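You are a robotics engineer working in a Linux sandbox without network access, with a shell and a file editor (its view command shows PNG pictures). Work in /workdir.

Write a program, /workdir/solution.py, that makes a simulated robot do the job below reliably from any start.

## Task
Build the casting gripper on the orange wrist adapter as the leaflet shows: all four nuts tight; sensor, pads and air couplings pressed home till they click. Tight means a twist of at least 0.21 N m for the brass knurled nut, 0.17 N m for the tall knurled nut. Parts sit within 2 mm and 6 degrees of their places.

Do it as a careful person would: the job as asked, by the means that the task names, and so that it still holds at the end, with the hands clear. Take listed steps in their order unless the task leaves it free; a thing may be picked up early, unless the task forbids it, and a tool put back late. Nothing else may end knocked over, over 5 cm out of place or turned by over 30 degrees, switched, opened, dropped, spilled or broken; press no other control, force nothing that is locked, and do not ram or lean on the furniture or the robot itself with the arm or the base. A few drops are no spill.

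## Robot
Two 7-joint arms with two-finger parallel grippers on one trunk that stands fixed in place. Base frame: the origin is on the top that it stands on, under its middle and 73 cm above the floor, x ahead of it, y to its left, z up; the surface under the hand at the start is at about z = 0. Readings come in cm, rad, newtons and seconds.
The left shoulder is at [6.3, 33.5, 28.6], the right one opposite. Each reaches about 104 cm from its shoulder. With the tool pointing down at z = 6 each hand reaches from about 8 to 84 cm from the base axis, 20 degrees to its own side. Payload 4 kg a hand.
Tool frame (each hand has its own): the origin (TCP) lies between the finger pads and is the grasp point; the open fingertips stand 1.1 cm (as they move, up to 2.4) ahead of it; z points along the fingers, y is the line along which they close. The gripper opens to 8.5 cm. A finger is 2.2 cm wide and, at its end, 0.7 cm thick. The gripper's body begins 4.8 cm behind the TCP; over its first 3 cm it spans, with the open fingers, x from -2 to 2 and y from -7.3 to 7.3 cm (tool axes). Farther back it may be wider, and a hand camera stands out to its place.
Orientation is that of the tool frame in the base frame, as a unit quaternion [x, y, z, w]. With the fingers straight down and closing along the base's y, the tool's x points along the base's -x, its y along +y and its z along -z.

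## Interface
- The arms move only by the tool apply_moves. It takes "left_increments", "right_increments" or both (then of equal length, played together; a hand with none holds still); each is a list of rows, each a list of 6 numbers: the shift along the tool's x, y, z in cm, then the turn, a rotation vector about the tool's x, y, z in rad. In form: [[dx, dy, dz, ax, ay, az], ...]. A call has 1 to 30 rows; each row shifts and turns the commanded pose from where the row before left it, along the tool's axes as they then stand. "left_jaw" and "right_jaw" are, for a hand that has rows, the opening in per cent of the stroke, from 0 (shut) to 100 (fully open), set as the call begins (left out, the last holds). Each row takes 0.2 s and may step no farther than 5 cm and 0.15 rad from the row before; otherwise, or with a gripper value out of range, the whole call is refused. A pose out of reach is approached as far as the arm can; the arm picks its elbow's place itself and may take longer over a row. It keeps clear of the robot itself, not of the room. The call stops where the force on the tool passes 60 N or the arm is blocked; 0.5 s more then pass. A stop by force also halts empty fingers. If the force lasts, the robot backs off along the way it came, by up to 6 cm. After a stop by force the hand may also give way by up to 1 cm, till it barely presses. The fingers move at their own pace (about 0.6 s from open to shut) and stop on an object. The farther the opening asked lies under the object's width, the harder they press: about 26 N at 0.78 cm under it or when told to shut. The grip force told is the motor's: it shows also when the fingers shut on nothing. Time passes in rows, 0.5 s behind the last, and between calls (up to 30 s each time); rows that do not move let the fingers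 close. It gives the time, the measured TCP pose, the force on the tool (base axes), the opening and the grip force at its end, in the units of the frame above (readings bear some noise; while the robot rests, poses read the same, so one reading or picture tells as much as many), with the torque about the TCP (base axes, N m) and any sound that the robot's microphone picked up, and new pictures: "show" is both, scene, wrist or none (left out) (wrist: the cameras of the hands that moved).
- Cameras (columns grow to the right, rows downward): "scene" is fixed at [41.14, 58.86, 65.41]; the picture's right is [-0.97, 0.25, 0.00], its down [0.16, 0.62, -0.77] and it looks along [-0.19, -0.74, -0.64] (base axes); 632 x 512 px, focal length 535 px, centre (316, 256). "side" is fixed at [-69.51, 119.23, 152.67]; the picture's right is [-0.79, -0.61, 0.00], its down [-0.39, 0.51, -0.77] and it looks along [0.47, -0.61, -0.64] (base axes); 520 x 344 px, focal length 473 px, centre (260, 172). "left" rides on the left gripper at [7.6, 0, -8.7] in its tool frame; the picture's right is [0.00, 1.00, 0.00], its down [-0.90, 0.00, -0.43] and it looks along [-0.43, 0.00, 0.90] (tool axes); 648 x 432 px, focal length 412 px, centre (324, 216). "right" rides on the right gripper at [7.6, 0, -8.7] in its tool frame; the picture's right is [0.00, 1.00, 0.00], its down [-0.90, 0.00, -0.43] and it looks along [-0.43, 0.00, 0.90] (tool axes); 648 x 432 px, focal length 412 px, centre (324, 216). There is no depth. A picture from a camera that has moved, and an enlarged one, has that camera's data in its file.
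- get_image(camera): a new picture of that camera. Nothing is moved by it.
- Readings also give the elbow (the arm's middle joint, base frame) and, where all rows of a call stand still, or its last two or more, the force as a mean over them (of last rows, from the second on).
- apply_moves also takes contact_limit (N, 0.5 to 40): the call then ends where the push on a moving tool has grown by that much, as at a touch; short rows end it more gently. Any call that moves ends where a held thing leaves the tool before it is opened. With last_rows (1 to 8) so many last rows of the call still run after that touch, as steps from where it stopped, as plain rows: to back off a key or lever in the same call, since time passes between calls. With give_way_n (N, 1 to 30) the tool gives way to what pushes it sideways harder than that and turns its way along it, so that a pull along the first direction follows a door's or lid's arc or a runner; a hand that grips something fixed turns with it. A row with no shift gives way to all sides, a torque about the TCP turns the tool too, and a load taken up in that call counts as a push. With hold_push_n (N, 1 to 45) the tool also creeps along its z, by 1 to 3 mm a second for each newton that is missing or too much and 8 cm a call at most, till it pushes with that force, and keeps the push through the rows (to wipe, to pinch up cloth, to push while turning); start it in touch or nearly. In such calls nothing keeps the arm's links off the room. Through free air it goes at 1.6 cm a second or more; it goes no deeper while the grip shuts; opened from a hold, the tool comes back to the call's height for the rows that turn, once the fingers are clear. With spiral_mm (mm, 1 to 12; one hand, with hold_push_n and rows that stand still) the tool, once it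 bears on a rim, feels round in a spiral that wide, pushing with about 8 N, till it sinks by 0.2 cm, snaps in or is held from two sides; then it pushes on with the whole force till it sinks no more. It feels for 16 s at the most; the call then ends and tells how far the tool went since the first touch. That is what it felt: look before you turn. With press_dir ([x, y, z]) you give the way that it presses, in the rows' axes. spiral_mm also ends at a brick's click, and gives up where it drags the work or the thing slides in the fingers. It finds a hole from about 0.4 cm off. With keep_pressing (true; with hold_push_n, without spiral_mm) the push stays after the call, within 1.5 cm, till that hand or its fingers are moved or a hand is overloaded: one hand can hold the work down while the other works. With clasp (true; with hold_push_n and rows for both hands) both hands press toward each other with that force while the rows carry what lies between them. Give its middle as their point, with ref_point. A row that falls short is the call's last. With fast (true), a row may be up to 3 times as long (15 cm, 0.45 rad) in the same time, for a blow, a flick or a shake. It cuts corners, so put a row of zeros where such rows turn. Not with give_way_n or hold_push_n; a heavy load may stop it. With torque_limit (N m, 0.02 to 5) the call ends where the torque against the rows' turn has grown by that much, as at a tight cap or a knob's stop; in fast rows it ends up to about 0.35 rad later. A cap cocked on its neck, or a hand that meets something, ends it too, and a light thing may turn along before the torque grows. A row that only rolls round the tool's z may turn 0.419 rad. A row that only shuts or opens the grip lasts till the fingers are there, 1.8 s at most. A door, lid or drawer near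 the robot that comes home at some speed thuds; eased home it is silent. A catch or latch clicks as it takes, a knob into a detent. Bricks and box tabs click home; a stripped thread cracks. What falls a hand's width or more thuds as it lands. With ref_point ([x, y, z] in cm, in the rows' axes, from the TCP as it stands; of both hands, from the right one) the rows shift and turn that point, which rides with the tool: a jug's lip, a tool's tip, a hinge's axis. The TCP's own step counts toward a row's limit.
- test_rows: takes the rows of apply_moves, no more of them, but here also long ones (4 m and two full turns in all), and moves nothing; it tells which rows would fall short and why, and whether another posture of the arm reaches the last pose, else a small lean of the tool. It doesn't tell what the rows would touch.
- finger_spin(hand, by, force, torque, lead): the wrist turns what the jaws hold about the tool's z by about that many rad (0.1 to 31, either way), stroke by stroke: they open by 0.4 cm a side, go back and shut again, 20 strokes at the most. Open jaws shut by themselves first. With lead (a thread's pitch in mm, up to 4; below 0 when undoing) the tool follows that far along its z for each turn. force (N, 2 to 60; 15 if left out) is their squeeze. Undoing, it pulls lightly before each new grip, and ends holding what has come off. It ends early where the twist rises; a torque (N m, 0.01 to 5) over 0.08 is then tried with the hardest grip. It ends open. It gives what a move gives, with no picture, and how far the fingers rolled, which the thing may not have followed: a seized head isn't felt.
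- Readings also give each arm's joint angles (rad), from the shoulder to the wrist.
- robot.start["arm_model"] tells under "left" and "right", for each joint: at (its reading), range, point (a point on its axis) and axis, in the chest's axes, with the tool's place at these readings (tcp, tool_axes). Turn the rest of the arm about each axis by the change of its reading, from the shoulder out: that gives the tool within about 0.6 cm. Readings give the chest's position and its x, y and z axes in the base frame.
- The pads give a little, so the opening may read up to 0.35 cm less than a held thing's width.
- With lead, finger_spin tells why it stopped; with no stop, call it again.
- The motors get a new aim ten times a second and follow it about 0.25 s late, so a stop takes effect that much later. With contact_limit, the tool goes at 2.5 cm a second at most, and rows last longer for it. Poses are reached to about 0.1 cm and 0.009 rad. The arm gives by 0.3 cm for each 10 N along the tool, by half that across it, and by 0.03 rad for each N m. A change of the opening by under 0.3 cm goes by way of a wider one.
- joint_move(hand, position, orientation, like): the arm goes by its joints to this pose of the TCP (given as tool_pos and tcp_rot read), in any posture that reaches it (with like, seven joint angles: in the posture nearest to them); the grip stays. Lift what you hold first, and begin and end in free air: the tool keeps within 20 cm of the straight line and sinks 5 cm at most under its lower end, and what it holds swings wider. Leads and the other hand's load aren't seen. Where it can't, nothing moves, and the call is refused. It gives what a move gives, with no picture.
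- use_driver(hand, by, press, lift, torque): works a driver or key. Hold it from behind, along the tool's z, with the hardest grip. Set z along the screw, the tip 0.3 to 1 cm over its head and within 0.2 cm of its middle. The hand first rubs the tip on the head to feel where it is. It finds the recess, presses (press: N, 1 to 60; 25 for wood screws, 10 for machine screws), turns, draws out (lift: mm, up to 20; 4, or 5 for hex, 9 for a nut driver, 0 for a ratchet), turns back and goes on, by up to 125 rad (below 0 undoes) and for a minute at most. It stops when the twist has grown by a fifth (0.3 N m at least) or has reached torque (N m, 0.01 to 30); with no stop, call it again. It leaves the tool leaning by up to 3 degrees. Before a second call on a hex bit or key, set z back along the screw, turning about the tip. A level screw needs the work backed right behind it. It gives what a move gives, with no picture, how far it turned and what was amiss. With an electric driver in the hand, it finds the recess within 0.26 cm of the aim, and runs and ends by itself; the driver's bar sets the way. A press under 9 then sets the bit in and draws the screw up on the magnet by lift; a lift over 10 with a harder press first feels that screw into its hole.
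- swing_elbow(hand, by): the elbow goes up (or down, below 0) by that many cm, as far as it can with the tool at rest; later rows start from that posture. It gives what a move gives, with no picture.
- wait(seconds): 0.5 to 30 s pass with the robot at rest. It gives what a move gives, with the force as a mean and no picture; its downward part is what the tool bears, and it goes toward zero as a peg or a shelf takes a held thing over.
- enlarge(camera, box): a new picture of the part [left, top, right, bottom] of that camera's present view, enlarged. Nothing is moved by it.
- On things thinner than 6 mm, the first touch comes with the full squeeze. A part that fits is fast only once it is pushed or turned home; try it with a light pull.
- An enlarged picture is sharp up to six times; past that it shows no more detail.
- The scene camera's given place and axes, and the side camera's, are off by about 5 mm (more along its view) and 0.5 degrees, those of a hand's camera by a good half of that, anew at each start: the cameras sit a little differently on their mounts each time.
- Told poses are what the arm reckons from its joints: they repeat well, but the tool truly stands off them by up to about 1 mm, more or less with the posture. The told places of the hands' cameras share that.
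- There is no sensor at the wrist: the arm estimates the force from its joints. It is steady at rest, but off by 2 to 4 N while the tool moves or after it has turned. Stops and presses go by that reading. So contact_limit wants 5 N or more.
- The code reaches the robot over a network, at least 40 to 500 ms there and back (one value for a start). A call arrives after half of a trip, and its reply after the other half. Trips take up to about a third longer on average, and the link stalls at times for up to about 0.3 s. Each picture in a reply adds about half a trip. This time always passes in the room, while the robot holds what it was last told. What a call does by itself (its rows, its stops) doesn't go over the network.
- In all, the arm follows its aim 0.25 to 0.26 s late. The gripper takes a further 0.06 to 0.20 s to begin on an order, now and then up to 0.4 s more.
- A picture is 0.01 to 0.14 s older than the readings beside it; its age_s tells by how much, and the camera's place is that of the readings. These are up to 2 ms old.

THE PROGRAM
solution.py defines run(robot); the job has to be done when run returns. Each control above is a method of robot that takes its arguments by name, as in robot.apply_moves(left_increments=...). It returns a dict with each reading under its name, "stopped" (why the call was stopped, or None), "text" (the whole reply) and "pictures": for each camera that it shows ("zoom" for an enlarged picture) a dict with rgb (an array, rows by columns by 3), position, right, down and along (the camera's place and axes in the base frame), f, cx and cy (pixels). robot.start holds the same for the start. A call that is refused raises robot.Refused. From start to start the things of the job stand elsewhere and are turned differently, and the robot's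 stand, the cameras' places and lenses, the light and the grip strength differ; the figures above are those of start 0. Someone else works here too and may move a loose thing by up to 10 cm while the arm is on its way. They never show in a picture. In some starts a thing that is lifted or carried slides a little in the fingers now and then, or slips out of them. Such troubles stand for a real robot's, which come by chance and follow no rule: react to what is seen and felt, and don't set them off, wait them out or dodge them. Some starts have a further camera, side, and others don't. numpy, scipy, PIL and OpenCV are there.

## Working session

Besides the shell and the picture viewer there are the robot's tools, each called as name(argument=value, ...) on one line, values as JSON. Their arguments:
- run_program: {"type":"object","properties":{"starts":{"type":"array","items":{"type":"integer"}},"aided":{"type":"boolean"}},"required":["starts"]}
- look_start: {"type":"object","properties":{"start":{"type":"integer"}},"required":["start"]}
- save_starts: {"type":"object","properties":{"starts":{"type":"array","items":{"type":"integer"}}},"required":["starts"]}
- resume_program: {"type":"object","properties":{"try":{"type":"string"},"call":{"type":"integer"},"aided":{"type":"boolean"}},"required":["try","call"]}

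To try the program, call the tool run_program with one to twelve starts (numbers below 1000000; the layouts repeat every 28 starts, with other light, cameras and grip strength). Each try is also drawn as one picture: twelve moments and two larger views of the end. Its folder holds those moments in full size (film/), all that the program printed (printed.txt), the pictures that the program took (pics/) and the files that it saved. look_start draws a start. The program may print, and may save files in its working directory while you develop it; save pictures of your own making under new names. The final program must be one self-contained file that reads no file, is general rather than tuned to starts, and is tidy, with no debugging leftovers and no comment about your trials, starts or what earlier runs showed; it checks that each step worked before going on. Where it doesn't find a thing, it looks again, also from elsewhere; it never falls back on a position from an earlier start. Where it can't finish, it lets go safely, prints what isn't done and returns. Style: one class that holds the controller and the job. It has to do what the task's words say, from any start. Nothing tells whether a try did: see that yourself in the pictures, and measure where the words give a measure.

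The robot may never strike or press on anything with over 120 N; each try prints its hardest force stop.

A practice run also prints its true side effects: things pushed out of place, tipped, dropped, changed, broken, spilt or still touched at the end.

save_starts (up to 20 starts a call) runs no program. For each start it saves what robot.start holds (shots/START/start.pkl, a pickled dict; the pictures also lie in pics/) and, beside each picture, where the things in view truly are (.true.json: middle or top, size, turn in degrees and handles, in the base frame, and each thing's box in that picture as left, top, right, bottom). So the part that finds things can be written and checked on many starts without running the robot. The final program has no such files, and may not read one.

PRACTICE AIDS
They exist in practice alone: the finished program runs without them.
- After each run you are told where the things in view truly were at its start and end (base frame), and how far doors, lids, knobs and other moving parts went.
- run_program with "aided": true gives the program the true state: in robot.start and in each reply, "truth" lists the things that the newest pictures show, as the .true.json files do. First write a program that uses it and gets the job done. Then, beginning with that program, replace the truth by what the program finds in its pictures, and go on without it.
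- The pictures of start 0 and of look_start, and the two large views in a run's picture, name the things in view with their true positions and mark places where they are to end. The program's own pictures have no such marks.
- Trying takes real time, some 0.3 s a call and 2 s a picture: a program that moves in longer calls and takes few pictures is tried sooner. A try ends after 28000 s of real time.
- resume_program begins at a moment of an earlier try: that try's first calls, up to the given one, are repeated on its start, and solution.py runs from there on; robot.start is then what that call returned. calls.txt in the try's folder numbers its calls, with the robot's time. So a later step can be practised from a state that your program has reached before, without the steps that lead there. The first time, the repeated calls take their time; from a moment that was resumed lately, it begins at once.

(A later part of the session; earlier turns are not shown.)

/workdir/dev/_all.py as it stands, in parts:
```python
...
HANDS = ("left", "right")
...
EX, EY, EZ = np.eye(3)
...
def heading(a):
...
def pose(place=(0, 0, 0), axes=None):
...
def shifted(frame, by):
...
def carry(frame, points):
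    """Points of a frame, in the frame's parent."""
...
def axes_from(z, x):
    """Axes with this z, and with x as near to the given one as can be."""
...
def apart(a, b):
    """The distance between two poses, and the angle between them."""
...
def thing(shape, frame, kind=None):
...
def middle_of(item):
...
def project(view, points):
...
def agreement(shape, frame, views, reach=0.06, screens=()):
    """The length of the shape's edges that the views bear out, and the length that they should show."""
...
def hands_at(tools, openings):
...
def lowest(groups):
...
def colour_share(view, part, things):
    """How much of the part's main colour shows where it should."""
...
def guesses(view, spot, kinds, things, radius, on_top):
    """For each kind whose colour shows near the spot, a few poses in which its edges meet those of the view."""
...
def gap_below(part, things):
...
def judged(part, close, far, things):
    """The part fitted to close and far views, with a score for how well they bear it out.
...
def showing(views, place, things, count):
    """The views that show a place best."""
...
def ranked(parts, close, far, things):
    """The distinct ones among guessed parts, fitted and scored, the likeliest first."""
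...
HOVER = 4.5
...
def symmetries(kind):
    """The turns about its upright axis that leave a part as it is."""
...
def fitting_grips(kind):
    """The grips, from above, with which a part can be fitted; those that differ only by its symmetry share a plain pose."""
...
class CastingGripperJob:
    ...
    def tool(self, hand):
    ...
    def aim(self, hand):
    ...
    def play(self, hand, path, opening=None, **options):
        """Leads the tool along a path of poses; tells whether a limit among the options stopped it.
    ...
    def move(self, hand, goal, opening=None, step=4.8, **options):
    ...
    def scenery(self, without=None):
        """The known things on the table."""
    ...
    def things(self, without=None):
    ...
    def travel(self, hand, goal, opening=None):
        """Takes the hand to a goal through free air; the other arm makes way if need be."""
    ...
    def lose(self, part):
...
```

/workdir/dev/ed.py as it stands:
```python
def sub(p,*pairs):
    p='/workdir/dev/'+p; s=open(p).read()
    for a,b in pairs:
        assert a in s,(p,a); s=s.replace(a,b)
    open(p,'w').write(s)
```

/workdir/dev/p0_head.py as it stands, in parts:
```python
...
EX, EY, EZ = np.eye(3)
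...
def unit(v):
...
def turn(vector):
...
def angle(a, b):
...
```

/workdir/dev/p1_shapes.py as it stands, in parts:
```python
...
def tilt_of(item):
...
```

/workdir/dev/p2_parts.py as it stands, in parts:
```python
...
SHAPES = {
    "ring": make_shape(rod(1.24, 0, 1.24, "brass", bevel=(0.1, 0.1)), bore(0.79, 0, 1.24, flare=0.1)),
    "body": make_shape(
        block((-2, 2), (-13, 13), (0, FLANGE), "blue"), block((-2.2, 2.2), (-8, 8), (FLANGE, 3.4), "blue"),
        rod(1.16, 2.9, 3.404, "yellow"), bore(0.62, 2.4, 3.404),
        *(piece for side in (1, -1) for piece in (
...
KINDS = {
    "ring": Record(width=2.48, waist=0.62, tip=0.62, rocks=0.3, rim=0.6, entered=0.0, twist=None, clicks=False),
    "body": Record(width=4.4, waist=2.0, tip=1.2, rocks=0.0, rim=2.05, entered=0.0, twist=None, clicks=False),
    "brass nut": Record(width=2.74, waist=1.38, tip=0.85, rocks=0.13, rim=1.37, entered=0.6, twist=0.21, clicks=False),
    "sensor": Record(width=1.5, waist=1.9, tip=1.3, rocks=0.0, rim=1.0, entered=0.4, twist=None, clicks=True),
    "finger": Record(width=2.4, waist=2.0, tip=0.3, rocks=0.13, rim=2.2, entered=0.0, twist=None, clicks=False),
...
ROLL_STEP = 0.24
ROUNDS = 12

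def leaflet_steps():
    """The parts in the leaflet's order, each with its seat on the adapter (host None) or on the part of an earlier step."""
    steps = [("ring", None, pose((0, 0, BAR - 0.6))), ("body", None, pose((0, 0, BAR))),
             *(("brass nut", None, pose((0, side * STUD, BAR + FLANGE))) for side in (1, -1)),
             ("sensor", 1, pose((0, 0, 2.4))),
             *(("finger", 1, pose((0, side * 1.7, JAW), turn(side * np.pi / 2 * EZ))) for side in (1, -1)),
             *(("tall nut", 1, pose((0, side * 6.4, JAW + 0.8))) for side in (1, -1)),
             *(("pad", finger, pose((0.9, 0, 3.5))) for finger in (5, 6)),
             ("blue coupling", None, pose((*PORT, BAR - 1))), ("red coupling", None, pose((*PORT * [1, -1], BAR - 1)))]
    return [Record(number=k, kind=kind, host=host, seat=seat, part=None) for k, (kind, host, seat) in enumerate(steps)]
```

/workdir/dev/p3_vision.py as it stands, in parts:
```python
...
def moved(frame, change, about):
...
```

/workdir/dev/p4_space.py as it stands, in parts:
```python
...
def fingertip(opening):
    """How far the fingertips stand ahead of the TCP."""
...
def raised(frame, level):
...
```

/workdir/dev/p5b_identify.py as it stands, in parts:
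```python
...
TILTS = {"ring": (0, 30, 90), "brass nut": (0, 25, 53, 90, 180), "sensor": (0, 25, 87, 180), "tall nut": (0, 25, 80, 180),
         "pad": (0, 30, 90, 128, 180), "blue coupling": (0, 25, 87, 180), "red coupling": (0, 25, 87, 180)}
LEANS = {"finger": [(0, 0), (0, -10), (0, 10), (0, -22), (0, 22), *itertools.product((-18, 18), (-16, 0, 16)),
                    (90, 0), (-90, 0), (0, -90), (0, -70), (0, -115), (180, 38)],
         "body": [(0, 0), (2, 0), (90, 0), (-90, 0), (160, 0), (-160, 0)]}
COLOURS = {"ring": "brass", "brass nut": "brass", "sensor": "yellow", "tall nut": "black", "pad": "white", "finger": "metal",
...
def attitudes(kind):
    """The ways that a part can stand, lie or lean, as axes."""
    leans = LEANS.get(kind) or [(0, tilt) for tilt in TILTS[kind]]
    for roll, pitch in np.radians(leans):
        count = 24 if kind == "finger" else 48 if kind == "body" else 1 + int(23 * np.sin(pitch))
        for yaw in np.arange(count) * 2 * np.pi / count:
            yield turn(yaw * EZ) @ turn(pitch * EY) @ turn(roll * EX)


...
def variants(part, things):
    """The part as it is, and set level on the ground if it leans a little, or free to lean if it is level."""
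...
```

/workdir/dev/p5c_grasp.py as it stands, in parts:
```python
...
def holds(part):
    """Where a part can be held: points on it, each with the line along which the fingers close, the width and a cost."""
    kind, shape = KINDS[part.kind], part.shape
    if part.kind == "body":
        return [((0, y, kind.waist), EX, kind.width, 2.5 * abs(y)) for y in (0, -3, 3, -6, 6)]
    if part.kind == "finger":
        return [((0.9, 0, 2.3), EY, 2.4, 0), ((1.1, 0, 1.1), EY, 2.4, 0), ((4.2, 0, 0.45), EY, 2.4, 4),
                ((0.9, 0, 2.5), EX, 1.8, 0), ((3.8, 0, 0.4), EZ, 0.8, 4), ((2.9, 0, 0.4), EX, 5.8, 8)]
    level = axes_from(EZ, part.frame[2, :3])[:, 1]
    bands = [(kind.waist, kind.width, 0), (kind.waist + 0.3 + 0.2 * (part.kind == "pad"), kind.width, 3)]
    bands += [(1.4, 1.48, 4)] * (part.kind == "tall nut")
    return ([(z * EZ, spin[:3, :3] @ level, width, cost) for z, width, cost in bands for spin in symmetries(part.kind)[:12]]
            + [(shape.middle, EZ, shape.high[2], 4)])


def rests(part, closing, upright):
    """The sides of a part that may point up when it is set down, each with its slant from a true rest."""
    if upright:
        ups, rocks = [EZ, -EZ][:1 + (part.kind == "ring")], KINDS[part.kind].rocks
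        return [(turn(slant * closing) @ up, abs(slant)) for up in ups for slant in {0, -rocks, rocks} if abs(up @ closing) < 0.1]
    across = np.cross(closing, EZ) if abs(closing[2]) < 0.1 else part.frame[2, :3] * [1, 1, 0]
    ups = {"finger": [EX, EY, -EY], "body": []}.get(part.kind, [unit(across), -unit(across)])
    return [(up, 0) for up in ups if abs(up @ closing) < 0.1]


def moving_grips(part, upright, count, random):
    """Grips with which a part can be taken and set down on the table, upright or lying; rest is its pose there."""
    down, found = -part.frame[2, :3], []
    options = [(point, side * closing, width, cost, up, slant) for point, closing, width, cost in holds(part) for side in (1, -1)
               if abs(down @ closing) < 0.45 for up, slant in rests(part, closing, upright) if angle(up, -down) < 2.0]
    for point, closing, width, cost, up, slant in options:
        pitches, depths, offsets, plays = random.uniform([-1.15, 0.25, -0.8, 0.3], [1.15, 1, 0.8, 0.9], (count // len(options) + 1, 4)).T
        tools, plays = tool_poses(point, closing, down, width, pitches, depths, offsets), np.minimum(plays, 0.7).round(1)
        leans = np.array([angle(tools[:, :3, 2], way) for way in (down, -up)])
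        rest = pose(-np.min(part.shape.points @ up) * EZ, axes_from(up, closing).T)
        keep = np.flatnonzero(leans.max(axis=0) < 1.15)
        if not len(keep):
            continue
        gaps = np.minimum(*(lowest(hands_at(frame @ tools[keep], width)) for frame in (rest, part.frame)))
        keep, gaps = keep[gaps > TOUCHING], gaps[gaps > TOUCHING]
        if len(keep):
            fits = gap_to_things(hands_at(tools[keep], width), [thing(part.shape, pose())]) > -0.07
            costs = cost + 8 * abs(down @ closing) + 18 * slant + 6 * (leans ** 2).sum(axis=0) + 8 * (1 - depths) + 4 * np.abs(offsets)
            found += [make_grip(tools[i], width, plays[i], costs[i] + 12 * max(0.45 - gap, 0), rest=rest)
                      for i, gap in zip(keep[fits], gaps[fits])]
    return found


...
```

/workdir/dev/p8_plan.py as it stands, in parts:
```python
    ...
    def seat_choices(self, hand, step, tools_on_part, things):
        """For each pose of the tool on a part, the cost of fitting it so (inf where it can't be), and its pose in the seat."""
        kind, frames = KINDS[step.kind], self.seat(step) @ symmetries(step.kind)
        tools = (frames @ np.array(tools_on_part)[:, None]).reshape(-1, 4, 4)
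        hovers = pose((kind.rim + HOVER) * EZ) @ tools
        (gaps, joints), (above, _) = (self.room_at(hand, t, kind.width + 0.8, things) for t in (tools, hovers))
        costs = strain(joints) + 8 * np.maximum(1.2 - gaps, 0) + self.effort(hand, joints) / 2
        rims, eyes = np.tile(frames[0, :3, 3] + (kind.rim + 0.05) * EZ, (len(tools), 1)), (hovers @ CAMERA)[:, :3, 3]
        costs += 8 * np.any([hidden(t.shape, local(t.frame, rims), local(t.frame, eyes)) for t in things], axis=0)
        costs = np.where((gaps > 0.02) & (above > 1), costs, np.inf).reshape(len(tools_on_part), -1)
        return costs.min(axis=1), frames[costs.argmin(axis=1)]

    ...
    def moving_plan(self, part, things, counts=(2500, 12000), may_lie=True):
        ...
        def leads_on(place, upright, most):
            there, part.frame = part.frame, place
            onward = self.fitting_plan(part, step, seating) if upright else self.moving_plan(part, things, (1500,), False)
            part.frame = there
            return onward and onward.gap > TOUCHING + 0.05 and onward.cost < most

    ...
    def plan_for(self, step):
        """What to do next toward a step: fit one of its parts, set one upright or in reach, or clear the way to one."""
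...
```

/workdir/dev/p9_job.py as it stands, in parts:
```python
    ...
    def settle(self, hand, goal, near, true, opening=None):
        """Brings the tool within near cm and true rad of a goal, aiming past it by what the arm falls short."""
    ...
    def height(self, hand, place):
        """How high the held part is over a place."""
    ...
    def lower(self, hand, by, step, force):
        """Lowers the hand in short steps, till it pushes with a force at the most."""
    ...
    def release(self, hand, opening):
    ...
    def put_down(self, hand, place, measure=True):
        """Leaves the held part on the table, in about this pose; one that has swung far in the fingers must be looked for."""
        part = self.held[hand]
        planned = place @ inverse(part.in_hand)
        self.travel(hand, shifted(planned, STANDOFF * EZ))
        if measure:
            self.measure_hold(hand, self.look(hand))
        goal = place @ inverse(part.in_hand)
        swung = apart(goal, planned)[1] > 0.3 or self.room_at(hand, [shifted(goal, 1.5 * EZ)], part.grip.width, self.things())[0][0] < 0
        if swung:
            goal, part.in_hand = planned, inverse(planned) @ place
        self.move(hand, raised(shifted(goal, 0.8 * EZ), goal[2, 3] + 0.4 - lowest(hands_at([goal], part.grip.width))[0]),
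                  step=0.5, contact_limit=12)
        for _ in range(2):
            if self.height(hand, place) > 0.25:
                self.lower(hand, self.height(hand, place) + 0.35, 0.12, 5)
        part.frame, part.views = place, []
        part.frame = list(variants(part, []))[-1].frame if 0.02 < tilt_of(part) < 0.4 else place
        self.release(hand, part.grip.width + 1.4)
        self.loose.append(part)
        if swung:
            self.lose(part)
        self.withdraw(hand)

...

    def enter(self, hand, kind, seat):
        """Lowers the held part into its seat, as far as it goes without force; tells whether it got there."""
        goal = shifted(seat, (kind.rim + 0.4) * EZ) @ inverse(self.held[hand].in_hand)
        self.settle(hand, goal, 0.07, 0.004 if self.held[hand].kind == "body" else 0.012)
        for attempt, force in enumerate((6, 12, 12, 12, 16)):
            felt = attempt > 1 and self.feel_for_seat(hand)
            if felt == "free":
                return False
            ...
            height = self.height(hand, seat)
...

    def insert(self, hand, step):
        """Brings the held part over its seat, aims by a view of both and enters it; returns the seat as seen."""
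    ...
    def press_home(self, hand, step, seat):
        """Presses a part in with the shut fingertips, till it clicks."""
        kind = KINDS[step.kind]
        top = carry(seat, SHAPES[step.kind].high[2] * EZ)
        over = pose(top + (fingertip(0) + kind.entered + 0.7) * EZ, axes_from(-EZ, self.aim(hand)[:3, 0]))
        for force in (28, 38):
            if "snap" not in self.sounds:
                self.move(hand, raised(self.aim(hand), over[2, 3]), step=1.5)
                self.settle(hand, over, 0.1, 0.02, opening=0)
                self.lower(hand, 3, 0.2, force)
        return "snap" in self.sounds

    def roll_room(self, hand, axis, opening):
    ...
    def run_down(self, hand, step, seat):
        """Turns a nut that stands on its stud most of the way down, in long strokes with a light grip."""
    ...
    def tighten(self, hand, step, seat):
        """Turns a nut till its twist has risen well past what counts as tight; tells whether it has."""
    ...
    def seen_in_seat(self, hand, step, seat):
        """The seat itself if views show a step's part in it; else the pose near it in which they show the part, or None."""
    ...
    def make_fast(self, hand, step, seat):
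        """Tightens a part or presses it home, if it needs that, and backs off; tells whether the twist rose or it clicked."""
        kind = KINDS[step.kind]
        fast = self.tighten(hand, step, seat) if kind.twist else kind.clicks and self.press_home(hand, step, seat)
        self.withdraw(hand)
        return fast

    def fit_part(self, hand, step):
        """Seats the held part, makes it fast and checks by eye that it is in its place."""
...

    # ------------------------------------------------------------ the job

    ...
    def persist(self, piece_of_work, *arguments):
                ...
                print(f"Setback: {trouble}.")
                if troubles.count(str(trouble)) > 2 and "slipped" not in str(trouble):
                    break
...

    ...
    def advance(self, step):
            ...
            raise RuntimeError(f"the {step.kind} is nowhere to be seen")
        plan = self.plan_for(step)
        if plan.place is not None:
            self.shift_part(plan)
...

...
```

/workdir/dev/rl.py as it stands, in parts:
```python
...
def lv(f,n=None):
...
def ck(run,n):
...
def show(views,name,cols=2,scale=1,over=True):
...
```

```bash
cd /workdir/dev; cat ed.py; cat > /tmp/e1.py <<'EOF'
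import sys; sys.path.insert(0,'/workdir/dev')
from ed import sub
sub('p2_parts.py',
('''"ring": Record(width=2.48, waist=0.62, tip=0.62, rocks=0.3, rim=0.6, entered=0.0, twist=None, clicks=False),''',
 '''"ring": Record(width=2.48, waist=0.62, tip=0.33, rocks=0.3, rim=0.6, entered=0.35, twist=None, clicks=False),'''),
('ROUNDS = 12','ROUNDS = 16'),
('seat=seat, part=None) for k,','seat=seat, part=None, resumed=0)\n            for k,'))
sub('p8_plan.py',
('''        tools = (frames @ np.array(tools_on_part)[:, None]).reshape(-1, 4, 4)
''','''        released = pose(kind.entered * (step.kind == "ring") * EZ) @ frames
        tools = (released @ np.array(tools_on_part)[:, None]).reshape(-1, 4, 4)
'''))
sub('p9_job.py',
('''    def enter(self, hand, kind, seat):''','''    def work_in(self, hand, kind, seat):
        """Bears lightly on the ring and leads it round in a small spiral, in which it slips into its snug recess."""
        middle = shifted(self.aim(hand), (kind.rim - 0.3 - self.height(hand, seat)) * EZ)
        self.move(hand, middle, step=0.15)
        self.play(hand, [shifted(middle, min(0.08 + 0.025 * k, 0.45) * heading(k * np.pi / 3)) for k in range(24)] + [middle])
        self.lower(hand, self.height(hand, seat) + 0.2, 0.1, 7)
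        return self.height(hand, seat) < kind.rim - 0.14

    def enter(self, hand, kind, seat):'''),
('''        for attempt, force in enumerate((6, 12, 12, 12, 16)):
''','''        if self.held[hand].kind == "ring":
            return self.work_in(hand, kind, seat)
        for attempt, force in enumerate((6, 12, 12, 12, 16)):
'''),
('''        """Presses a part in with the shut fingertips, till it clicks."""
        kind = KINDS[step.kind]
        top = carry(seat, SHAPES[step.kind].high[2] * EZ)
        over = pose(top + (fingertip(0) + kind.entered + 0.7) * EZ, axes_from(-EZ, self.aim(hand)[:3, 0]))
        for force in (28, 38):
            if "snap" not in self.sounds:
                self.move(hand, raised(self.aim(hand), over[2, 3]), step=1.5)
                self.settle(hand, over, 0.1, 0.02, opening=0)
                self.lower(hand, 3, 0.2, force)
        return "snap" in self.sounds
''','''        """Presses a part in with the shut fingertips; tells whether it clicked or, having no catch, is felt to be down."""
        kind, home = KINDS[step.kind], "snap" in self.sounds
        down = seat[:3, 3] + (SHAPES[step.kind].high[2] + fingertip(0)) * EZ
        over = pose(down + (kind.entered + 0.8) * EZ, axes_from(-EZ, self.aim(hand)[:3, 0]))
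        for force in (28, 38) if kind.clicks else (12, 20):
            if not home:
                self.move(hand, raised(self.aim(hand), over[2, 3]), step=1.5)
                self.settle(hand, over, 0.1, 0.02, opening=0)
                self.lower(hand, 3, 0.2, force)
                home = "snap" in self.sounds if kind.clicks else abs(self.tool(hand)[2, 3] - down[2]) < 0.3
        return home
'''),
('''        """Tightens a part or presses it home, if it needs that, and backs off; tells whether the twist rose or it clicked."""
        kind = KINDS[step.kind]
        fast = self.tighten(hand, step, seat) if kind.twist else kind.clicks and self.press_home(hand, step, seat)
''','''        """Tightens a part or presses it home and backs off; tells whether it was felt to be fast, or None if it needs neither."""
        kind = KINDS[step.kind]
        means = self.tighten if kind.twist else self.press_home if kind.clicks or step.kind == "ring" else None
        fast = means and means(hand, step, seat)
'''))
s=open('/workdir/dev/p9_job.py').read()
a=s.index('    def fit_part(self'); b=s.index('    # ------------------------------------------------------------ the job')
s=s[:a]+'''    def true_seat(self, step, frame):
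        """The pose in a step's seat that is turned most like this one."""
        return min(self.seat(step) @ symmetries(step.kind), key=lambda seat: apart(seat, frame)[1])

    def finish(self, hand, step, part):
        """Makes a loose part fast in the seat in which it stands, and checks by eye that it is in its place."""
        kind, true_seat = KINDS[step.kind], self.true_seat(step, part.frame)
        seat = pose([*part.frame[:2, 3], true_seat[2, 3]], true_seat[:3, :3])
        try:
            if kind.twist:
                self.run_down(hand, step, seat)
            fast, over = self.make_fast(hand, step, seat), self.aim(hand)
            seen = self.seen_in_seat(hand, step, true_seat)
            if fast is not None and seen is not None and seen is not true_seat:
                self.travel(hand, over, kind.width + 0.8)
                fast = self.make_fast(hand, step, seat)
                seen = self.seen_in_seat(hand, step, true_seat)
        except RuntimeError:
            self.lose(part)
            raise
        if fast or (seen is true_seat and (fast is None or kind.clicks)):
            self.loose = [t for t in self.loose if t is not part]
            step.part, part.frame = part, true_seat
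            self.fitted.append(part)
            return
        if seen is None:
            self.lose(part)
        else:
            part.frame, part.views = seen, []
        raise RuntimeError(f"the {step.kind} is not fast in its place")

    def fit_part(self, hand, step):
        """Seats the held part and lets go of it."""
        part, kind, self.sounds, step.resumed = self.held[hand], KINDS[step.kind], "", 0
        seat = self.insert(hand, step)
        if kind.clicks:
            self.lower(hand, 1.6, 0.2, 22)
        part.frame = pose([*(self.tool(hand) @ part.in_hand)[:2, 3], seat[2, 3]], seat[:3, :3])
        self.release(hand, kind.width + 0.8)
        self.loose.append(part)
        self.finish(hand, step, part)

    def stands_in_seat(self, step, part):
        """Whether a loose part is worth finishing where it is; one that is screwed or clicked down always is."""
        kind, seat = KINDS[step.kind], self.true_seat(step, part.frame)
        (x, y, z), twist = part.frame[:3, 3] - seat[:3, 3], apart(part.frame, seat)[1]
        caught = (kind.twist or kind.clicks) and z < 0.25
        return part.kind == step.kind and np.hypot(x, y) < 0.35 and twist < 0.25 and z < kind.entered + 0.3 and (caught or not step.resumed)

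    def resume(self, step, part):
        """Goes on with a part that was left standing in its seat."""
        kind, tool, self.sounds = KINDS[step.kind], fitting_grips(step.kind)[0].plain, ""
        choices = [(*self.seat_choices(hand, step, [tool], self.things(without=part)), hand) for hand in HANDS]
        _, (seat,), hand = min(choices, key=lambda choice: choice[0])
        step.resumed += 1
        self.travel(hand, shifted(seat, (kind.rim + HOVER) * EZ) @ tool, kind.width + 0.8)
        self.finish(hand, step, part)

'''+s[b:]
open('/workdir/dev/p9_job.py','w').write(s)
sub('p9_job.py',
('''        plan = self.plan_for(step)
        if plan.place is not None:''','''        for part in self.loose:
            if self.stands_in_seat(step, part):
                self.resume(step, part)
                return True
        plan = self.plan_for(step)
        if plan.place is not None:'''),
('troubles.count(str(trouble)) > 2','troubles.count(str(trouble)) > 4'))
EOF
python3 /tmp/e1.py; cat p4_space.py | sed -n 1,132p
```

```text
def sub(p,*pairs):
    p='/workdir/dev/'+p; s=open(p).read()
    for a,b in pairs:
        assert a in s,(p,a); s=s.replace(a,b)
    open(p,'w').write(s)


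# ---------------------------------------------------------------- free space

CAMERA = pose((7.63, 0, -8.68), axes_from((-0.43, 0, 0.903), EY))
WIDE_OPEN = 8.5
FAR = 6.0
SELF_GAP = 1.5
MOST_SAG = 5.0


def tool_by_camera(camera, tool, error):
    """The tool's pose from its camera's told pose, which is the steadier reading.

    Learns on the way how the two readings differ: by a bias in the base frame, and by the camera's place on the hand.
    """
    error.pairs.append((np.hstack([np.eye(3), tool[:3, :3]]), (camera @ inverse(CAMERA) - tool)[:3, 3]))
    rates, differences = (np.concatenate(column) for column in zip(*error.pairs))
    error.bias, place = np.linalg.solve(rates.T @ rates + np.diag([0.02] * 3 + [0.25] * 3), rates.T @ differences).reshape(2, 3)
    return shifted(camera @ inverse(shifted(CAMERA, place)), error.offset)


def fingertip(opening):
    """How far the fingertips stand ahead of the TCP."""
    return np.sqrt(5.7 ** 2 - (opening / 2 - 0.6) ** 2) - 3.3


def balls(start, end, radius, count):
    """A row of balls: (x, y, z, radius) for each."""
    return np.column_stack([np.linspace(start, end, count), np.full(count, radius)])


@functools.lru_cache(maxsize=None)
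def hand_balls(opening):
    """Balls that fill the hand, in the tool frame; all but the fingers' have a margin added."""
    y, z = opening / 2, fingertip(opening)
    knuckle = np.array([0, 6.1 - 0.05 * (4.25 - y) ** 2, -8.3 + 0.42 * (4.25 - y)])
    finger = np.vstack([*(balls((x, y + 0.35, z - 0.35), (x, y + 0.35, z - 3.4), 0.36, 6) for x in (-0.76, 0, 0.76)),
                        balls((0, y + 0.8, z - 1.35), (0, y + 0.8, z - 3.3), 0.78, 4),
                        *(balls((x, y + 2.1, z - 4.6), knuckle + x * EX, 1.1, 4) for x in (-0.5, 0.5)),
                        *(balls((x, y + 0.7, z - 4.6), (x, 1.4, -8), 1.0, 4) for x in (-1.1, 1.1))])
    return np.vstack([finger, finger * [1, -1, 1, 1], balls((0, -1.6, -7.3), (0, 1.6, -7.3), 2.7, 3),
                      balls((0, 0, -11.5), (0, 0, -27), 5.0, 5), balls((8.1, -0.6, -9.5), (8.1, 0.6, -9.5), 2.6, 2),
                      balls((-4.3, 0, -9.2), (-4.3, 0, -11.2), 2.7, 2), balls((6.3, -3.2, -15.7), (6.3, 3.2, -15.7), 2.9, 3)])


@functools.lru_cache(maxsize=None)
def finger_screen(opening):
    """The fingers as they block the hand camera's view, in the tool frame."""
    y, z = opening / 2, fingertip(opening)
    return make_shape(*(block((-x, x), sorted((side * (y + near), side * (y + far))), (z - back, z - front), "hand")
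                        for side in (1, -1) for x, near, far, back, front in
                        ((1.2, -0.05, 0.8, 4, -0.1), (1.0, 0.5, 1.75, 4, 0.5), (2.1, -0.4, 4.2, 9, 3.4))), spacing=4)


def placed(frames, group):
    """The balls of a group for each of the frames that carry it."""
    frames = np.asarray(frames)
    centres = group[..., :3] @ frames[:, :3, :3].transpose(0, 2, 1) + frames[:, None, :3, 3]
    return np.dstack([centres, np.broadcast_to(group[..., 3], centres.shape[:2])])


def hands_at(tools, openings):
    return placed(tools, np.array([hand_balls(round(max(o, 0), 1)) for o in np.broadcast_to(openings, len(tools))]))


def part_balls(shape):
    points = shape.points[::len(shape.points) // 70 + 1]
    return np.column_stack([points, np.zeros(len(points))])


def link_balls(arm, joints):
    """Balls along the upper arm and the forearm, six each, for rows of joint angles."""
    shoulder, elbow, wrist = forward(arm, joints)[1][:, 1::2].transpose(1, 0, 2)
    centres = np.concatenate([np.linspace(shoulder, elbow, 7)[1:], np.linspace(elbow, wrist, 7)[1:]]).transpose(1, 0, 2)
    radii = [5.5, 5.5, 5.5, 5.5, 6.0, 6.8, 6.0, 5.0, 5.0, 5.0, 5.3, 5.8]
    return np.dstack([centres, np.broadcast_to(radii, centres.shape[:2])])


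def column_balls(arm):
    """The part of an arm that stays where it is."""
    return np.vstack([balls(arm.shoulder * [1, 1, 0], arm.shoulder - 9 * EZ, 5.2, 7), [[*arm.shoulder, 7.0]]])


MAST = np.vstack([balls((0, 0, 1), (0, 0, 5), 5.2, 3), balls((0, 0, 10), (-12, 0, 70), 2.4, 25),
                  *(balls((-10, y, 9.4), (6, y, 9.4), 1.9, 9) for y in (-1.4, 1.4))])


def lowest(groups):
    return (groups[..., 2] - groups[..., 3]).min(axis=-1)


def gap_to_balls(groups, others):
    """For each group of balls, how far it stays from the others."""
    distances = cdist(groups[..., :3].reshape(-1, 3), others[:, :3]) - others[:, 3]
    return (distances.min(axis=1).reshape(groups.shape[:2]) - groups[..., 3]).min(axis=1)


def gap_to_things(groups, things):
    """For each group of balls, how far it stays from the things; FAR at the most."""
    centres, radii = groups[..., :3].reshape(-1, 3), groups[..., 3].ravel()
    gaps = np.full(len(centres), FAR)
    low, high = (centres - radii[:, None]).min(axis=0) - FAR, (centres + radii[:, None]).max(axis=0) + FAR
    for thing in things:
        middle = carry(thing.frame, thing.shape.middle)
        if np.linalg.norm(middle - np.clip(middle, low, high)) > thing.shape.radius:
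            continue
        points = local(thing.frame, centres)
        near = np.flatnonzero(np.maximum(thing.shape.low - points, points - thing.shape.high).max(axis=1) - radii < gaps)
        for solid in thing.shape.solids:
            gaps[near] = np.minimum(gaps[near], solid_distance(solid, points[near]) - radii[near])
    return gaps.reshape(groups.shape[:2]).min(axis=1)


def gap_to_place(place, things, radius=0.0):
    return gap_to_things(np.array([[[*place, radius]]]), things)[0]


def tightness(gaps):
    """What it costs, in seconds, to take a pose in free air with so little room around it."""
    return 8 * np.maximum(2.5 - gaps, 0)


def viewpoint(target, azimuth, elevation, distance):
    """The tool pose whose camera sees the target clear of the fingers, looking toward azimuth and down by elevation."""
    along = heading(azimuth) * np.cos(elevation) - EZ * np.sin(elevation)
    eye = pose(target - distance * along, axes_from(along, heading(azimuth + np.pi / 2)) @ turn(-0.175 * EX))
    return eye @ inverse(CAMERA)


def raised(frame, level):
    return shifted(frame, max(0.0, level - frame[2, 3]) * EZ)
```

```bash
cd /workdir/dev; grep -n "def blue_spot" -A32 p5_find.py; grep -n "def ground_level" -A14 p*.py; grep -n "def tilt_of\|def is_level" -A4 p*.py; cat t_body.py
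```

```text
144:def blue_spot(views, things, adapter, on_top):
145-    """The middle of the longest blue thing that isn't among the things, or None."""
146-    images = [colour_mask(view, "blue", 0.2).astype(np.float32) for view in views]
147-    frame = best_rectangle(*plan_of(views, things, adapter, on_top, images, 0.4), True, (5, 26), np.arange(0, np.pi, 0.07))
148-    return None if frame is None else frame[:3, 3] + (3 + BAR * on_top) * EZ
149-
150-
151-def busy_spots(views, things, adapter):
152-    """Places where the views show something that the things don't account for, the clearest first."""
153-    return peaks(*plan_of(views, things, adapter, False, [business(view) for view in views], 1.0), 0.12)
p5_find.py:116:def ground_level(points, things):
p5_find.py-117-    """The height of what lies under each point: the table, a board, or the top of something that stands upright."""
p5_find.py-118-    level = np.zeros(np.shape(points)[:-1])
p5_find.py-119-    for item in things:
p5_find.py-120-        own = local(item.frame, points)
p5_find.py-121-        if is_level(item) and item.frame[2, 2] > 0 and np.linalg.norm((own - item.shape.middle)[..., :2], axis=-1).min() < item.shape.radius:
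p5_find.py-122-            for solid in item.shape.solids:
p5_find.py-123-                over = solid_gap(solid, own * [1, 1, 0] + (solid.high[2] - 0.2) * EZ) < -0.15
p5_find.py-124-                over &= is_floor(solid) | (own[..., 2] > solid.high[2] - 0.5)
p5_find.py-125-                level = np.maximum(level, over * (item.frame[2, 3] + solid.high[2]))
p5_find.py-126-    return level
p5_find.py-127-
p5_find.py-128-
p5_find.py-129-def peaks(plan, points, least):
p5_find.py-130-    tops = (plan >= cv2.dilate(plan, np.ones((13, 13)))) & (plan > least)
p1_shapes.py:98:def tilt_of(item):
p1_shapes.py-99-    return angle(item.frame[:3, 2], EZ)
p1_shapes.py-100-
p1_shapes.py-101-
p1_shapes.py:102:def is_level(item):
p1_shapes.py-103-    return abs(item.frame[2, 2]) > 1 - 1e-9
p1_shapes.py-104-
p1_shapes.py-105-
p1_shapes.py-106-def outline_edges(shape, eye):
import os; os.environ['OMP_NUM_THREADS']=os.environ['OPENBLAS_NUM_THREADS']='1'
import sys; sys.path.insert(0,'/workdir/dev')
from devlib import *
from data import *
from multiprocessing import Pool
cv2.setNumThreads(1)
g=load('p0_head','p1_shapes','p2_parts','p3_vision','p4_space','p5_find','p5b_identify'); globals().update(g)
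FU=pickle.load(open('/workdir/dev/furn.pkl','rb'))
def one(L):
    D=layout(g,L); A=thing(ADAPTER,D.adapter); things=[A,thing(BOARD,FU[L][0]),thing(BOARD,FU[L][1]),thing(LEAFLET,FU[L][2])]
    for v in D.survey: v.doubt=.35
    t=[t for t in D.parts if t['kind']=='body'][0]
    spot=blue_spot(D.survey,things,A,False); S=[]
    v=[v for v in D.close if v.tag['name']=='gripper body'][0]; t0=time.time()
    P=ranked(list(guesses(v,spot,['body'],things,4,False)),[v],showing(D.survey,spot,things,3),things)
    return L,[round(float(s[0]),2) for s in S[:3]],(spot-t['centre']).round(1),t['tilt'],'%.1fs'%(time.time()-t0),[('T%.0f'%np.degrees(tilt_of(p)),(middle_of(p)-t['centre']).round(1),round((np.degrees(np.arctan2(*p.frame[1::-1,1]))-t['yaw']+90)%180-90,1),round(p.score,1)) for p in P[:2]]
if __name__=='__main__':
    for r in Pool(2).map(one,range(28),1): print(*[str(x).replace('np.float64','').replace('array','') for x in r])
```

```bash
cd /workdir/dev; grep -n "^def unit\|^def moved\|^def angle\|^def axes_from" -A5 p0_head.py p1_shapes.py p3_vision.py | grep -v '^--' | cut -d- -f3- | head -40; cat > /tmp/e2.py <<'EOF'
import sys; sys.path.insert(0,'/workdir/dev')
from ed import sub
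sub('p5b_identify.py',
('''"body": [(0, 0), (2, 0), (90, 0), (-90, 0), (160, 0), (-160, 0)]}''',
 '''"body": [(0, 0), (0, 3), (0, 9), (0, 18), *itertools.product((90, 122), (0, -5, 5, -14, 14))]}'''),
('''    """The ways that a part can stand, lie or lean, as axes."""
    leans = LEANS.get(kind) or [(0, tilt) for tilt in TILTS[kind]]
''','''    """The ways that a part can stand, lie or lean, as axes: rolled about its length, pitched, and turned any way."""
    leans, lengthwise = LEANS.get(kind) or [(0, tilt) for tilt in TILTS[kind]], turn((kind == "body") * np.pi / 2 * EZ)
'''),
('yield turn(yaw * EZ) @ turn(pitch * EY) @ turn(roll * EX)','yield turn(yaw * EZ) @ turn(pitch * EY) @ turn(roll * EX) @ lengthwise'))
sub('p2_parts.py',('tip=1.2, rocks=0.0, rim=2.05','tip=1.2, rocks=0.62, rim=2.05'))
sub('p5c_grasp.py',
('''        return [((0, y, kind.waist), EX, kind.width, 2.5 * abs(y)) for y in (0, -3, 3, -6, 6)]''',
 '''        return [((0, y, kind.waist), EX, kind.width, 2.5 * abs(y)) for y in (0, -3, 3, -6, 6)] + [((0.9 * np.sign(part.frame[2, 0]), 0, 1.7), EZ, 3.4, 4)]'''),
('''    if upright:
        ups, rocks = [EZ, -EZ][:1 + (part.kind == "ring")], KINDS[part.kind].rocks
''','''    ups, rocks = [EZ, -EZ][:1 + (part.kind == "ring")], KINDS[part.kind].rocks
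    if part.kind == "body":
        return [(turn(slant * EY) @ EZ, 0) for slant in ((-rocks, rocks) if closing[2] else (0,)) * upright]
    if upright:
'''),
('''    ups = {"finger": [EX, EY, -EY], "body": []}.get(part.kind, [unit(across), -unit(across)])
''','''    ups = [EX, EY, -EY] if part.kind == "finger" else [unit(across), -unit(across)]
'''),
('''def moving_grips(''','''def rocked_upright(shape, frame):
    """The pose that a part takes on the table when it is let go of in this one."""
    points, tilt = carry(frame, shape.points), angle(frame[:3, 2], EZ)
    swing = tilt * unit(np.cross(frame[:3, 2], EZ))
    return moved(frame, np.r_[0, 0, 0, swing], points[points[:, 2].argmin()]) if tilt < 0.7 else frame


def moving_grips('''),
('''        gaps = np.minimum(*(lowest(hands_at(frame @ tools[keep], width)) for frame in (rest, part.frame)))
''','''        gaps = np.min([lowest(hands_at(frame @ tools[keep], width + play)) for frame in (rest, part.frame) for play in (0, 1.4)], axis=0)
'''))
sub('p8_plan.py',('there, part.frame = part.frame, place','there, part.frame = part.frame, rocked_upright(part.shape, place)'))
sub('p9_job.py',('''        part.frame, part.views = place, []
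        part.frame = list(variants(part, []))[-1].frame if 0.02 < tilt_of(part) < 0.4 else place
''','''        part.frame, part.views = rocked_upright(part.shape, place), []
'''))
EOF
python3 /tmp/e2.py; ls ../runs/017_start107/ck* ../runs/017_start109/ck* | tr '\n' ' '; grep -n "v063\|v065\|examined" ../runs/017_start107/log.txt | tail -8 | cut -c1-150;  grep -n "v049\|v051" ../runs/017_start109/log.txt | cut -c1-150
```

```text
p0_head.py:22:def unit(v):
    v = np.asarray(v, float)
    return v / np.maximum(np.linalg.norm(v, axis=-1, keepdims=True), 1e-12)


def turn(vector):
p0_head.py:35:def angle(a, b):
    return np.arccos(np.clip(np.sum(unit(a) * unit(b), axis=-1), -1, 1))


def heading(a):
    return np.array([np.cos(a), np.sin(a), 0.0])
p0_head.py:69:def axes_from(z, x):
    """Axes with this z, and with x as near to the given one as can be."""
    z = unit(z)
    y = np.cross(z, x)
    y = unit(y if np.linalg.norm(y) > 1e-6 else np.cross(z, np.roll(z, 1) + [0.1, 0.2, 0.3]))
    return np.column_stack([np.cross(y, z), y, z])
p3_vision.py:117:def moved(frame, change, about):
    return pose(about + change[:3], turn(change[3:])) @ shifted(frame, -about)


def best_motion(items, views, reaches, slack, screens=(), axes=np.eye(3)):
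    """The motion that lays the items' edges on those in the views; slack is how far it may shift and turn, along axes."""
../runs/017_start107/ck0082.pkl ../runs/017_start107/ck0084.pkl ../runs/017_start107/ck0096.pkl ../runs/017_start107/ck0112.pkl ../runs/017_start107/ck0126.pkl ../runs/017_start107/ck0127.pkl ../runs/017_start107/ck0128.pkl ../runs/017_start107/ck0130.pkl ../runs/017_start107/ck0131.pkl ../runs/017_start107/ck0134.pkl ../runs/017_start107/ck0135.pkl ../runs/017_start107/ck0136.pkl ../runs/017_start107/ck0137.pkl ../runs/017_start107/ck0140.pkl ../runs/017_start107/ck0184.pkl ../runs/017_start107/ck0185.pkl ../runs/017_start107/ck0307.pkl ../runs/017_start107/ck0419.pkl ../runs/017_start107/ck0531.pkl ../runs/017_start109/ck0075.pkl ../runs/017_start109/ck0087.pkl ../runs/017_start109/ck0099.pkl ../runs/017_start109/ck0118.pkl ../runs/017_start109/ck0170.pkl ../runs/017_start109/ck0177.pkl ../runs/017_start109/ck0179.pkl ../runs/017_start109/ck0180.pkl ../runs/017_start109/ck0288.pkl ../runs/017_start109/ck0402.pkl ../runs/017_start109/ck0521.pkl 623: 425  851.2        examined [ 29.78 -37.5    3.  ] nothing
635: 435  868.9        examined [ 29.27 -60.75   8.2 ] nothing
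659: 456  901.5        examined [ 29.03 -37.     3.  ] nothing
681: 475  931.4        examined [ 27.78 -36.75   3.  ] nothing
690: 481  943.8        examined [ 29.78 -37.5    3.  ] nothing
702: 491  961.8        examined [ 29.27 -60.75   8.2 ] nothing
726: 512  993.3        examined [ 29.03 -37.25   3.  ] nothing
748: 531 1024.1        examined [ 27.78 -36.75   3.  ] nothing
282: 182  413.0      look l v049 cam-tcp [-0.02 -0.01 -0.12]
285: 184  417.1      > take_stock [v049,v050]
287: 186  420.8        look l v051 cam-tcp [ 0.03 -0.01 -0.  ]
```

```bash
cd /workdir/dev; cat > t_lying.py <<'EOF'
from rl import *
np.set_printoptions(precision=2,suppress=True,linewidth=200)
for run,c,far,close,spot in (('017_start107',185,(63,64),65,(27,-36.5,3)),('017_start109',180,(49,50),51,(12.8,3.65,3))):
    J=ck(run,c); v=lv(run,close); F=[lv(run,n) for n in far]
    for f in F: f.doubt=.35
    things=[t for t in J.scenery() if t.kind!='body']; t0=time.time(); spot=np.array(spot,float)
    P=ranked(list(guesses(v,spot,['body'],things,4.2,False)),[v],showing(F,spot,things,3),things)
    print(run,'%.1fs'%(time.time()-t0),[(t['centre'],t['tilt'],t['yaw']) for t in v.truth if t['name']=='gripper body'])
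    for p in P[:3]: print('  ',middle_of(p),'T%.0f'%np.degrees(tilt_of(p)),'y axis',p.frame[:3,1],'s %.1f'%p.score,'gap %.2f'%gap_below(p,things))
    if P:
        v.things=things+P[:1]; show([v],'lying_'+run[-3:],cols=1)
        J.held=dict.fromkeys(HANDS); J.loose=[t for t in J.loose if t.kind!='body']+P[:1]; J.last_seen={}; J.dead_ends={h:[] for h in HANDS}
        J.fitted=[t for t in J.fitted if t.kind!='body']; t0=time.time()
        try:
            pl=J.plan_for(J.steps[1]); print('plan',pl.hand,pl.part.kind,'cost %.0f gap %.2f w %.1f'%(pl.cost,pl.gap,pl.grip.width),'tool on part',pl.grip.tool[:3,3],pl.grip.tool[:3,2],'place',None if pl.place is None else (pl.place[:3,3],pl.place[:3,2],'low %.2f'%lowest(hands_at([pl.place@pl.grip.tool],4.8))[0]),'%.0fs'%(time.time()-t0))
        except RuntimeError as e: print(e)
EOF
python3 t_lying.py; cd ../pics; python3 -c "
import cv2,numpy as np
cv2.imwrite('lying.png',np.hstack([cv2.imread('lying_107.png'),cv2.imread('lying_109.png')]))"
```

```text
017_start107 3.4s [([26.8, -35.0, 3.8], 83, -136.0)]
   [ 26.74 -34.98   3.7 ] T84 y axis [0.71 0.69 0.11] s 78.0 gap -0.07
   [ 27.15 -35.31   3.99] T91 y axis [ 0.7   0.71 -0.03] s -28.4 gap 0.06
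   [ 30.65 -36.94   3.79] T116 y axis [-0.67 -0.7  -0.24] s -32.1 gap -0.02
plan right body cost 18 gap 0.61 w 3.4 tool on part [2.4  0.21 1.7 ] [-0.98 -0.21  0.  ] place (array([ 11.37, -83.06,   1.16]), array([-0.5 , -0.29,  0.81]), 'low 0.13') 1s
017_start109 3.3s [([13.2, 0.7, 2.0], 119, 116.0)]
   [11.64  8.3   3.25] T127 y axis [ 0.42 -0.89  0.17] s -15.1 gap 0.01
   [11.01  4.91  4.08] T113 y axis [-0.47  0.87  0.14] s -21.3 gap 0.93
   [12.73 -0.34  3.39] T92 y axis [-0.48  0.88 -0.01] s -30.3 gap 0.10
plan left tall nut cost 2 gap 0.72 w 2.5 tool on part [ 0.14 -0.17  4.53] [ 0.01 -0.01 -1.  ] place (array([43.46, 45.13,  0.01]), array([0., 0., 1.]), 'low 2.40') 2s
```

View /workdir/pics/lying.png

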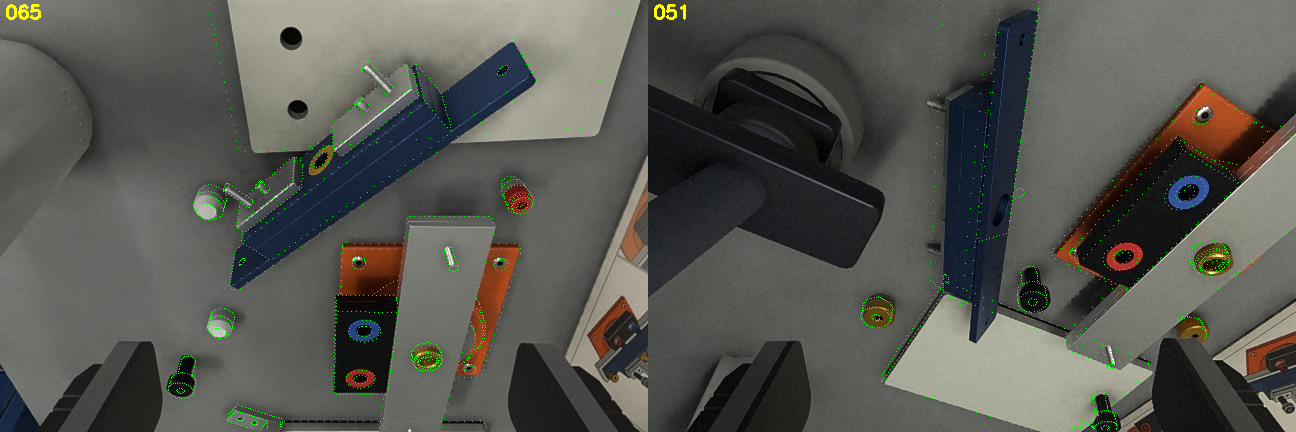

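```bash
cd /workdir/dev; cat > /tmp/t.py <<'EOF'
import sys; sys.path.insert(0,'/workdir/dev')
from rl import *
np.set_printoptions(precision=2,suppress=True,linewidth=200)
run,c,far,close,spot=('017_start109',180,(49,50),51,np.array((12.8,3.65,3)))
J=ck(run,c); v=lv(run,close); F=[lv(run,n) for n in far]
for f in F: f.doubt=.35
things=[t for t in J.scenery() if t.kind!='body']
G=list(guesses(v,spot,['body'],things,4.2,False))
for p in G:
    q=judged(p,[v],[],things); print(middle_of(p),'T%.0f'%np.degrees(tilt_of(p)),p.frame[:3,1],'->',middle_of(q),'T%.0f'%np.degrees(tilt_of(q)),q.frame[:3,1],'%.1f'%q.score)
S=SHAPES['body']
for yaw in (116,296):
  for roll in (119,-119):
    ax=turn(np.radians(yaw)*EZ)@turn(np.radians(roll)*EX)@turn(np.pi/2*EZ)
    p=thing(S,pose(np.array([13.2,.7,2.0])-ax@S.middle,ax),'body'); q=judged(p,[v],[],things)
    print('true',yaw,roll,'gap %.2f'%gap_below(p,things),middle_of(q),'T%.0f'%np.degrees(tilt_of(q)),q.frame[:3,1],'%.1f'%q.score,agreement(S,q.frame,[v],.12),colour_share(v,q,[]))
print(S.middle,project(v,spot),project(v,np.array([13.2,.7,2])))
EOF
python3 /tmp/t.py
```

```text
[12.42  0.42  5.09] T90 [-0.49  0.84  0.24] -> [12.22  0.8   5.35] T88 [-0.45  0.85  0.26] -6.3
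[12.85 -0.52  3.13] T90 [-0.5   0.86  0.09] -> [12.8  -0.46  2.76] T90 [-0.48  0.87  0.11] -28.5
[11.17  5.11  3.77] T121 [-0.49  0.84  0.24] -> [11.04  4.99  3.23] T118 [-0.46  0.88  0.16] 3.7
[12.27  0.48  2.2 ] T90 [-0.5   0.87  0.  ] -> [12.42  0.3   2.13] T91 [-0.48  0.87 -0.1 ] -25.1
[15.25  7.06  2.2 ] T90 [ 0.38 -0.92  0.  ] -> [15.35  6.98  2.07] T85 [ 0.44 -0.89  0.1 ] 0.3
[11.89  8.39  3.77] T121 [ 0.37 -0.9   0.24] -> [11.64  8.15  3.61] T127 [ 0.41 -0.89  0.22] -10.6
[11.23  2.9   5.09] T90 [-0.49  0.84 -0.24] -> [11.3   3.11  4.5 ] T93 [-0.37  0.71 -0.6 ] -36.1
[11.78  1.46  3.13] T90 [-0.5   0.86 -0.09] -> [11.76  1.69  3.81] T91 [-0.47  0.87 -0.14] -21.7
[14.38  8.41  3.13] T90 [ 0.38 -0.92  0.09] -> [14.62  8.26  2.97] T85 [ 0.43 -0.89  0.16] -2.6
[13.41  8.21  3.21] T0 [ 0.38 -0.92  0.  ] -> [13.59  8.02  3.21] T0 [ 0.42 -0.91 -0.  ] -31.6
true 116 119 gap -0.02 [13.11  1.11  2.12] T120 [ 0.44 -0.9  -0.01] -24.8 (np.float64(25.175235459135965), np.float64(129.86558986435526)) 0.14935064935064934
true 116 -119 gap -0.02 [13.32  0.76  2.13] T119 [ 0.44 -0.9   0.01] 18.4 (np.float64(58.64517882086475), np.float64(133.99825920148214)) 0.7450980392156863
true 296 119 gap -0.02 [13.32  0.76  2.13] T119 [-0.44  0.9  -0.01] 18.4 (np.float64(58.658587315383116), np.float64(134.03570920432807)) 0.7450980392156863
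true 296 -119 gap -0.02 [13.11  1.11  2.12] T120 [-0.44  0.9   0.01] -24.5 (np.float64(25.196230822043777), np.float64(129.89293896598963)) 0.16233766233766234
[0.  0.  3.2] (array([327.86, 168.95]), np.float64(35.076040025619605)) (array([312.36, 194.65]), np.float64(37.63093114308241))
```

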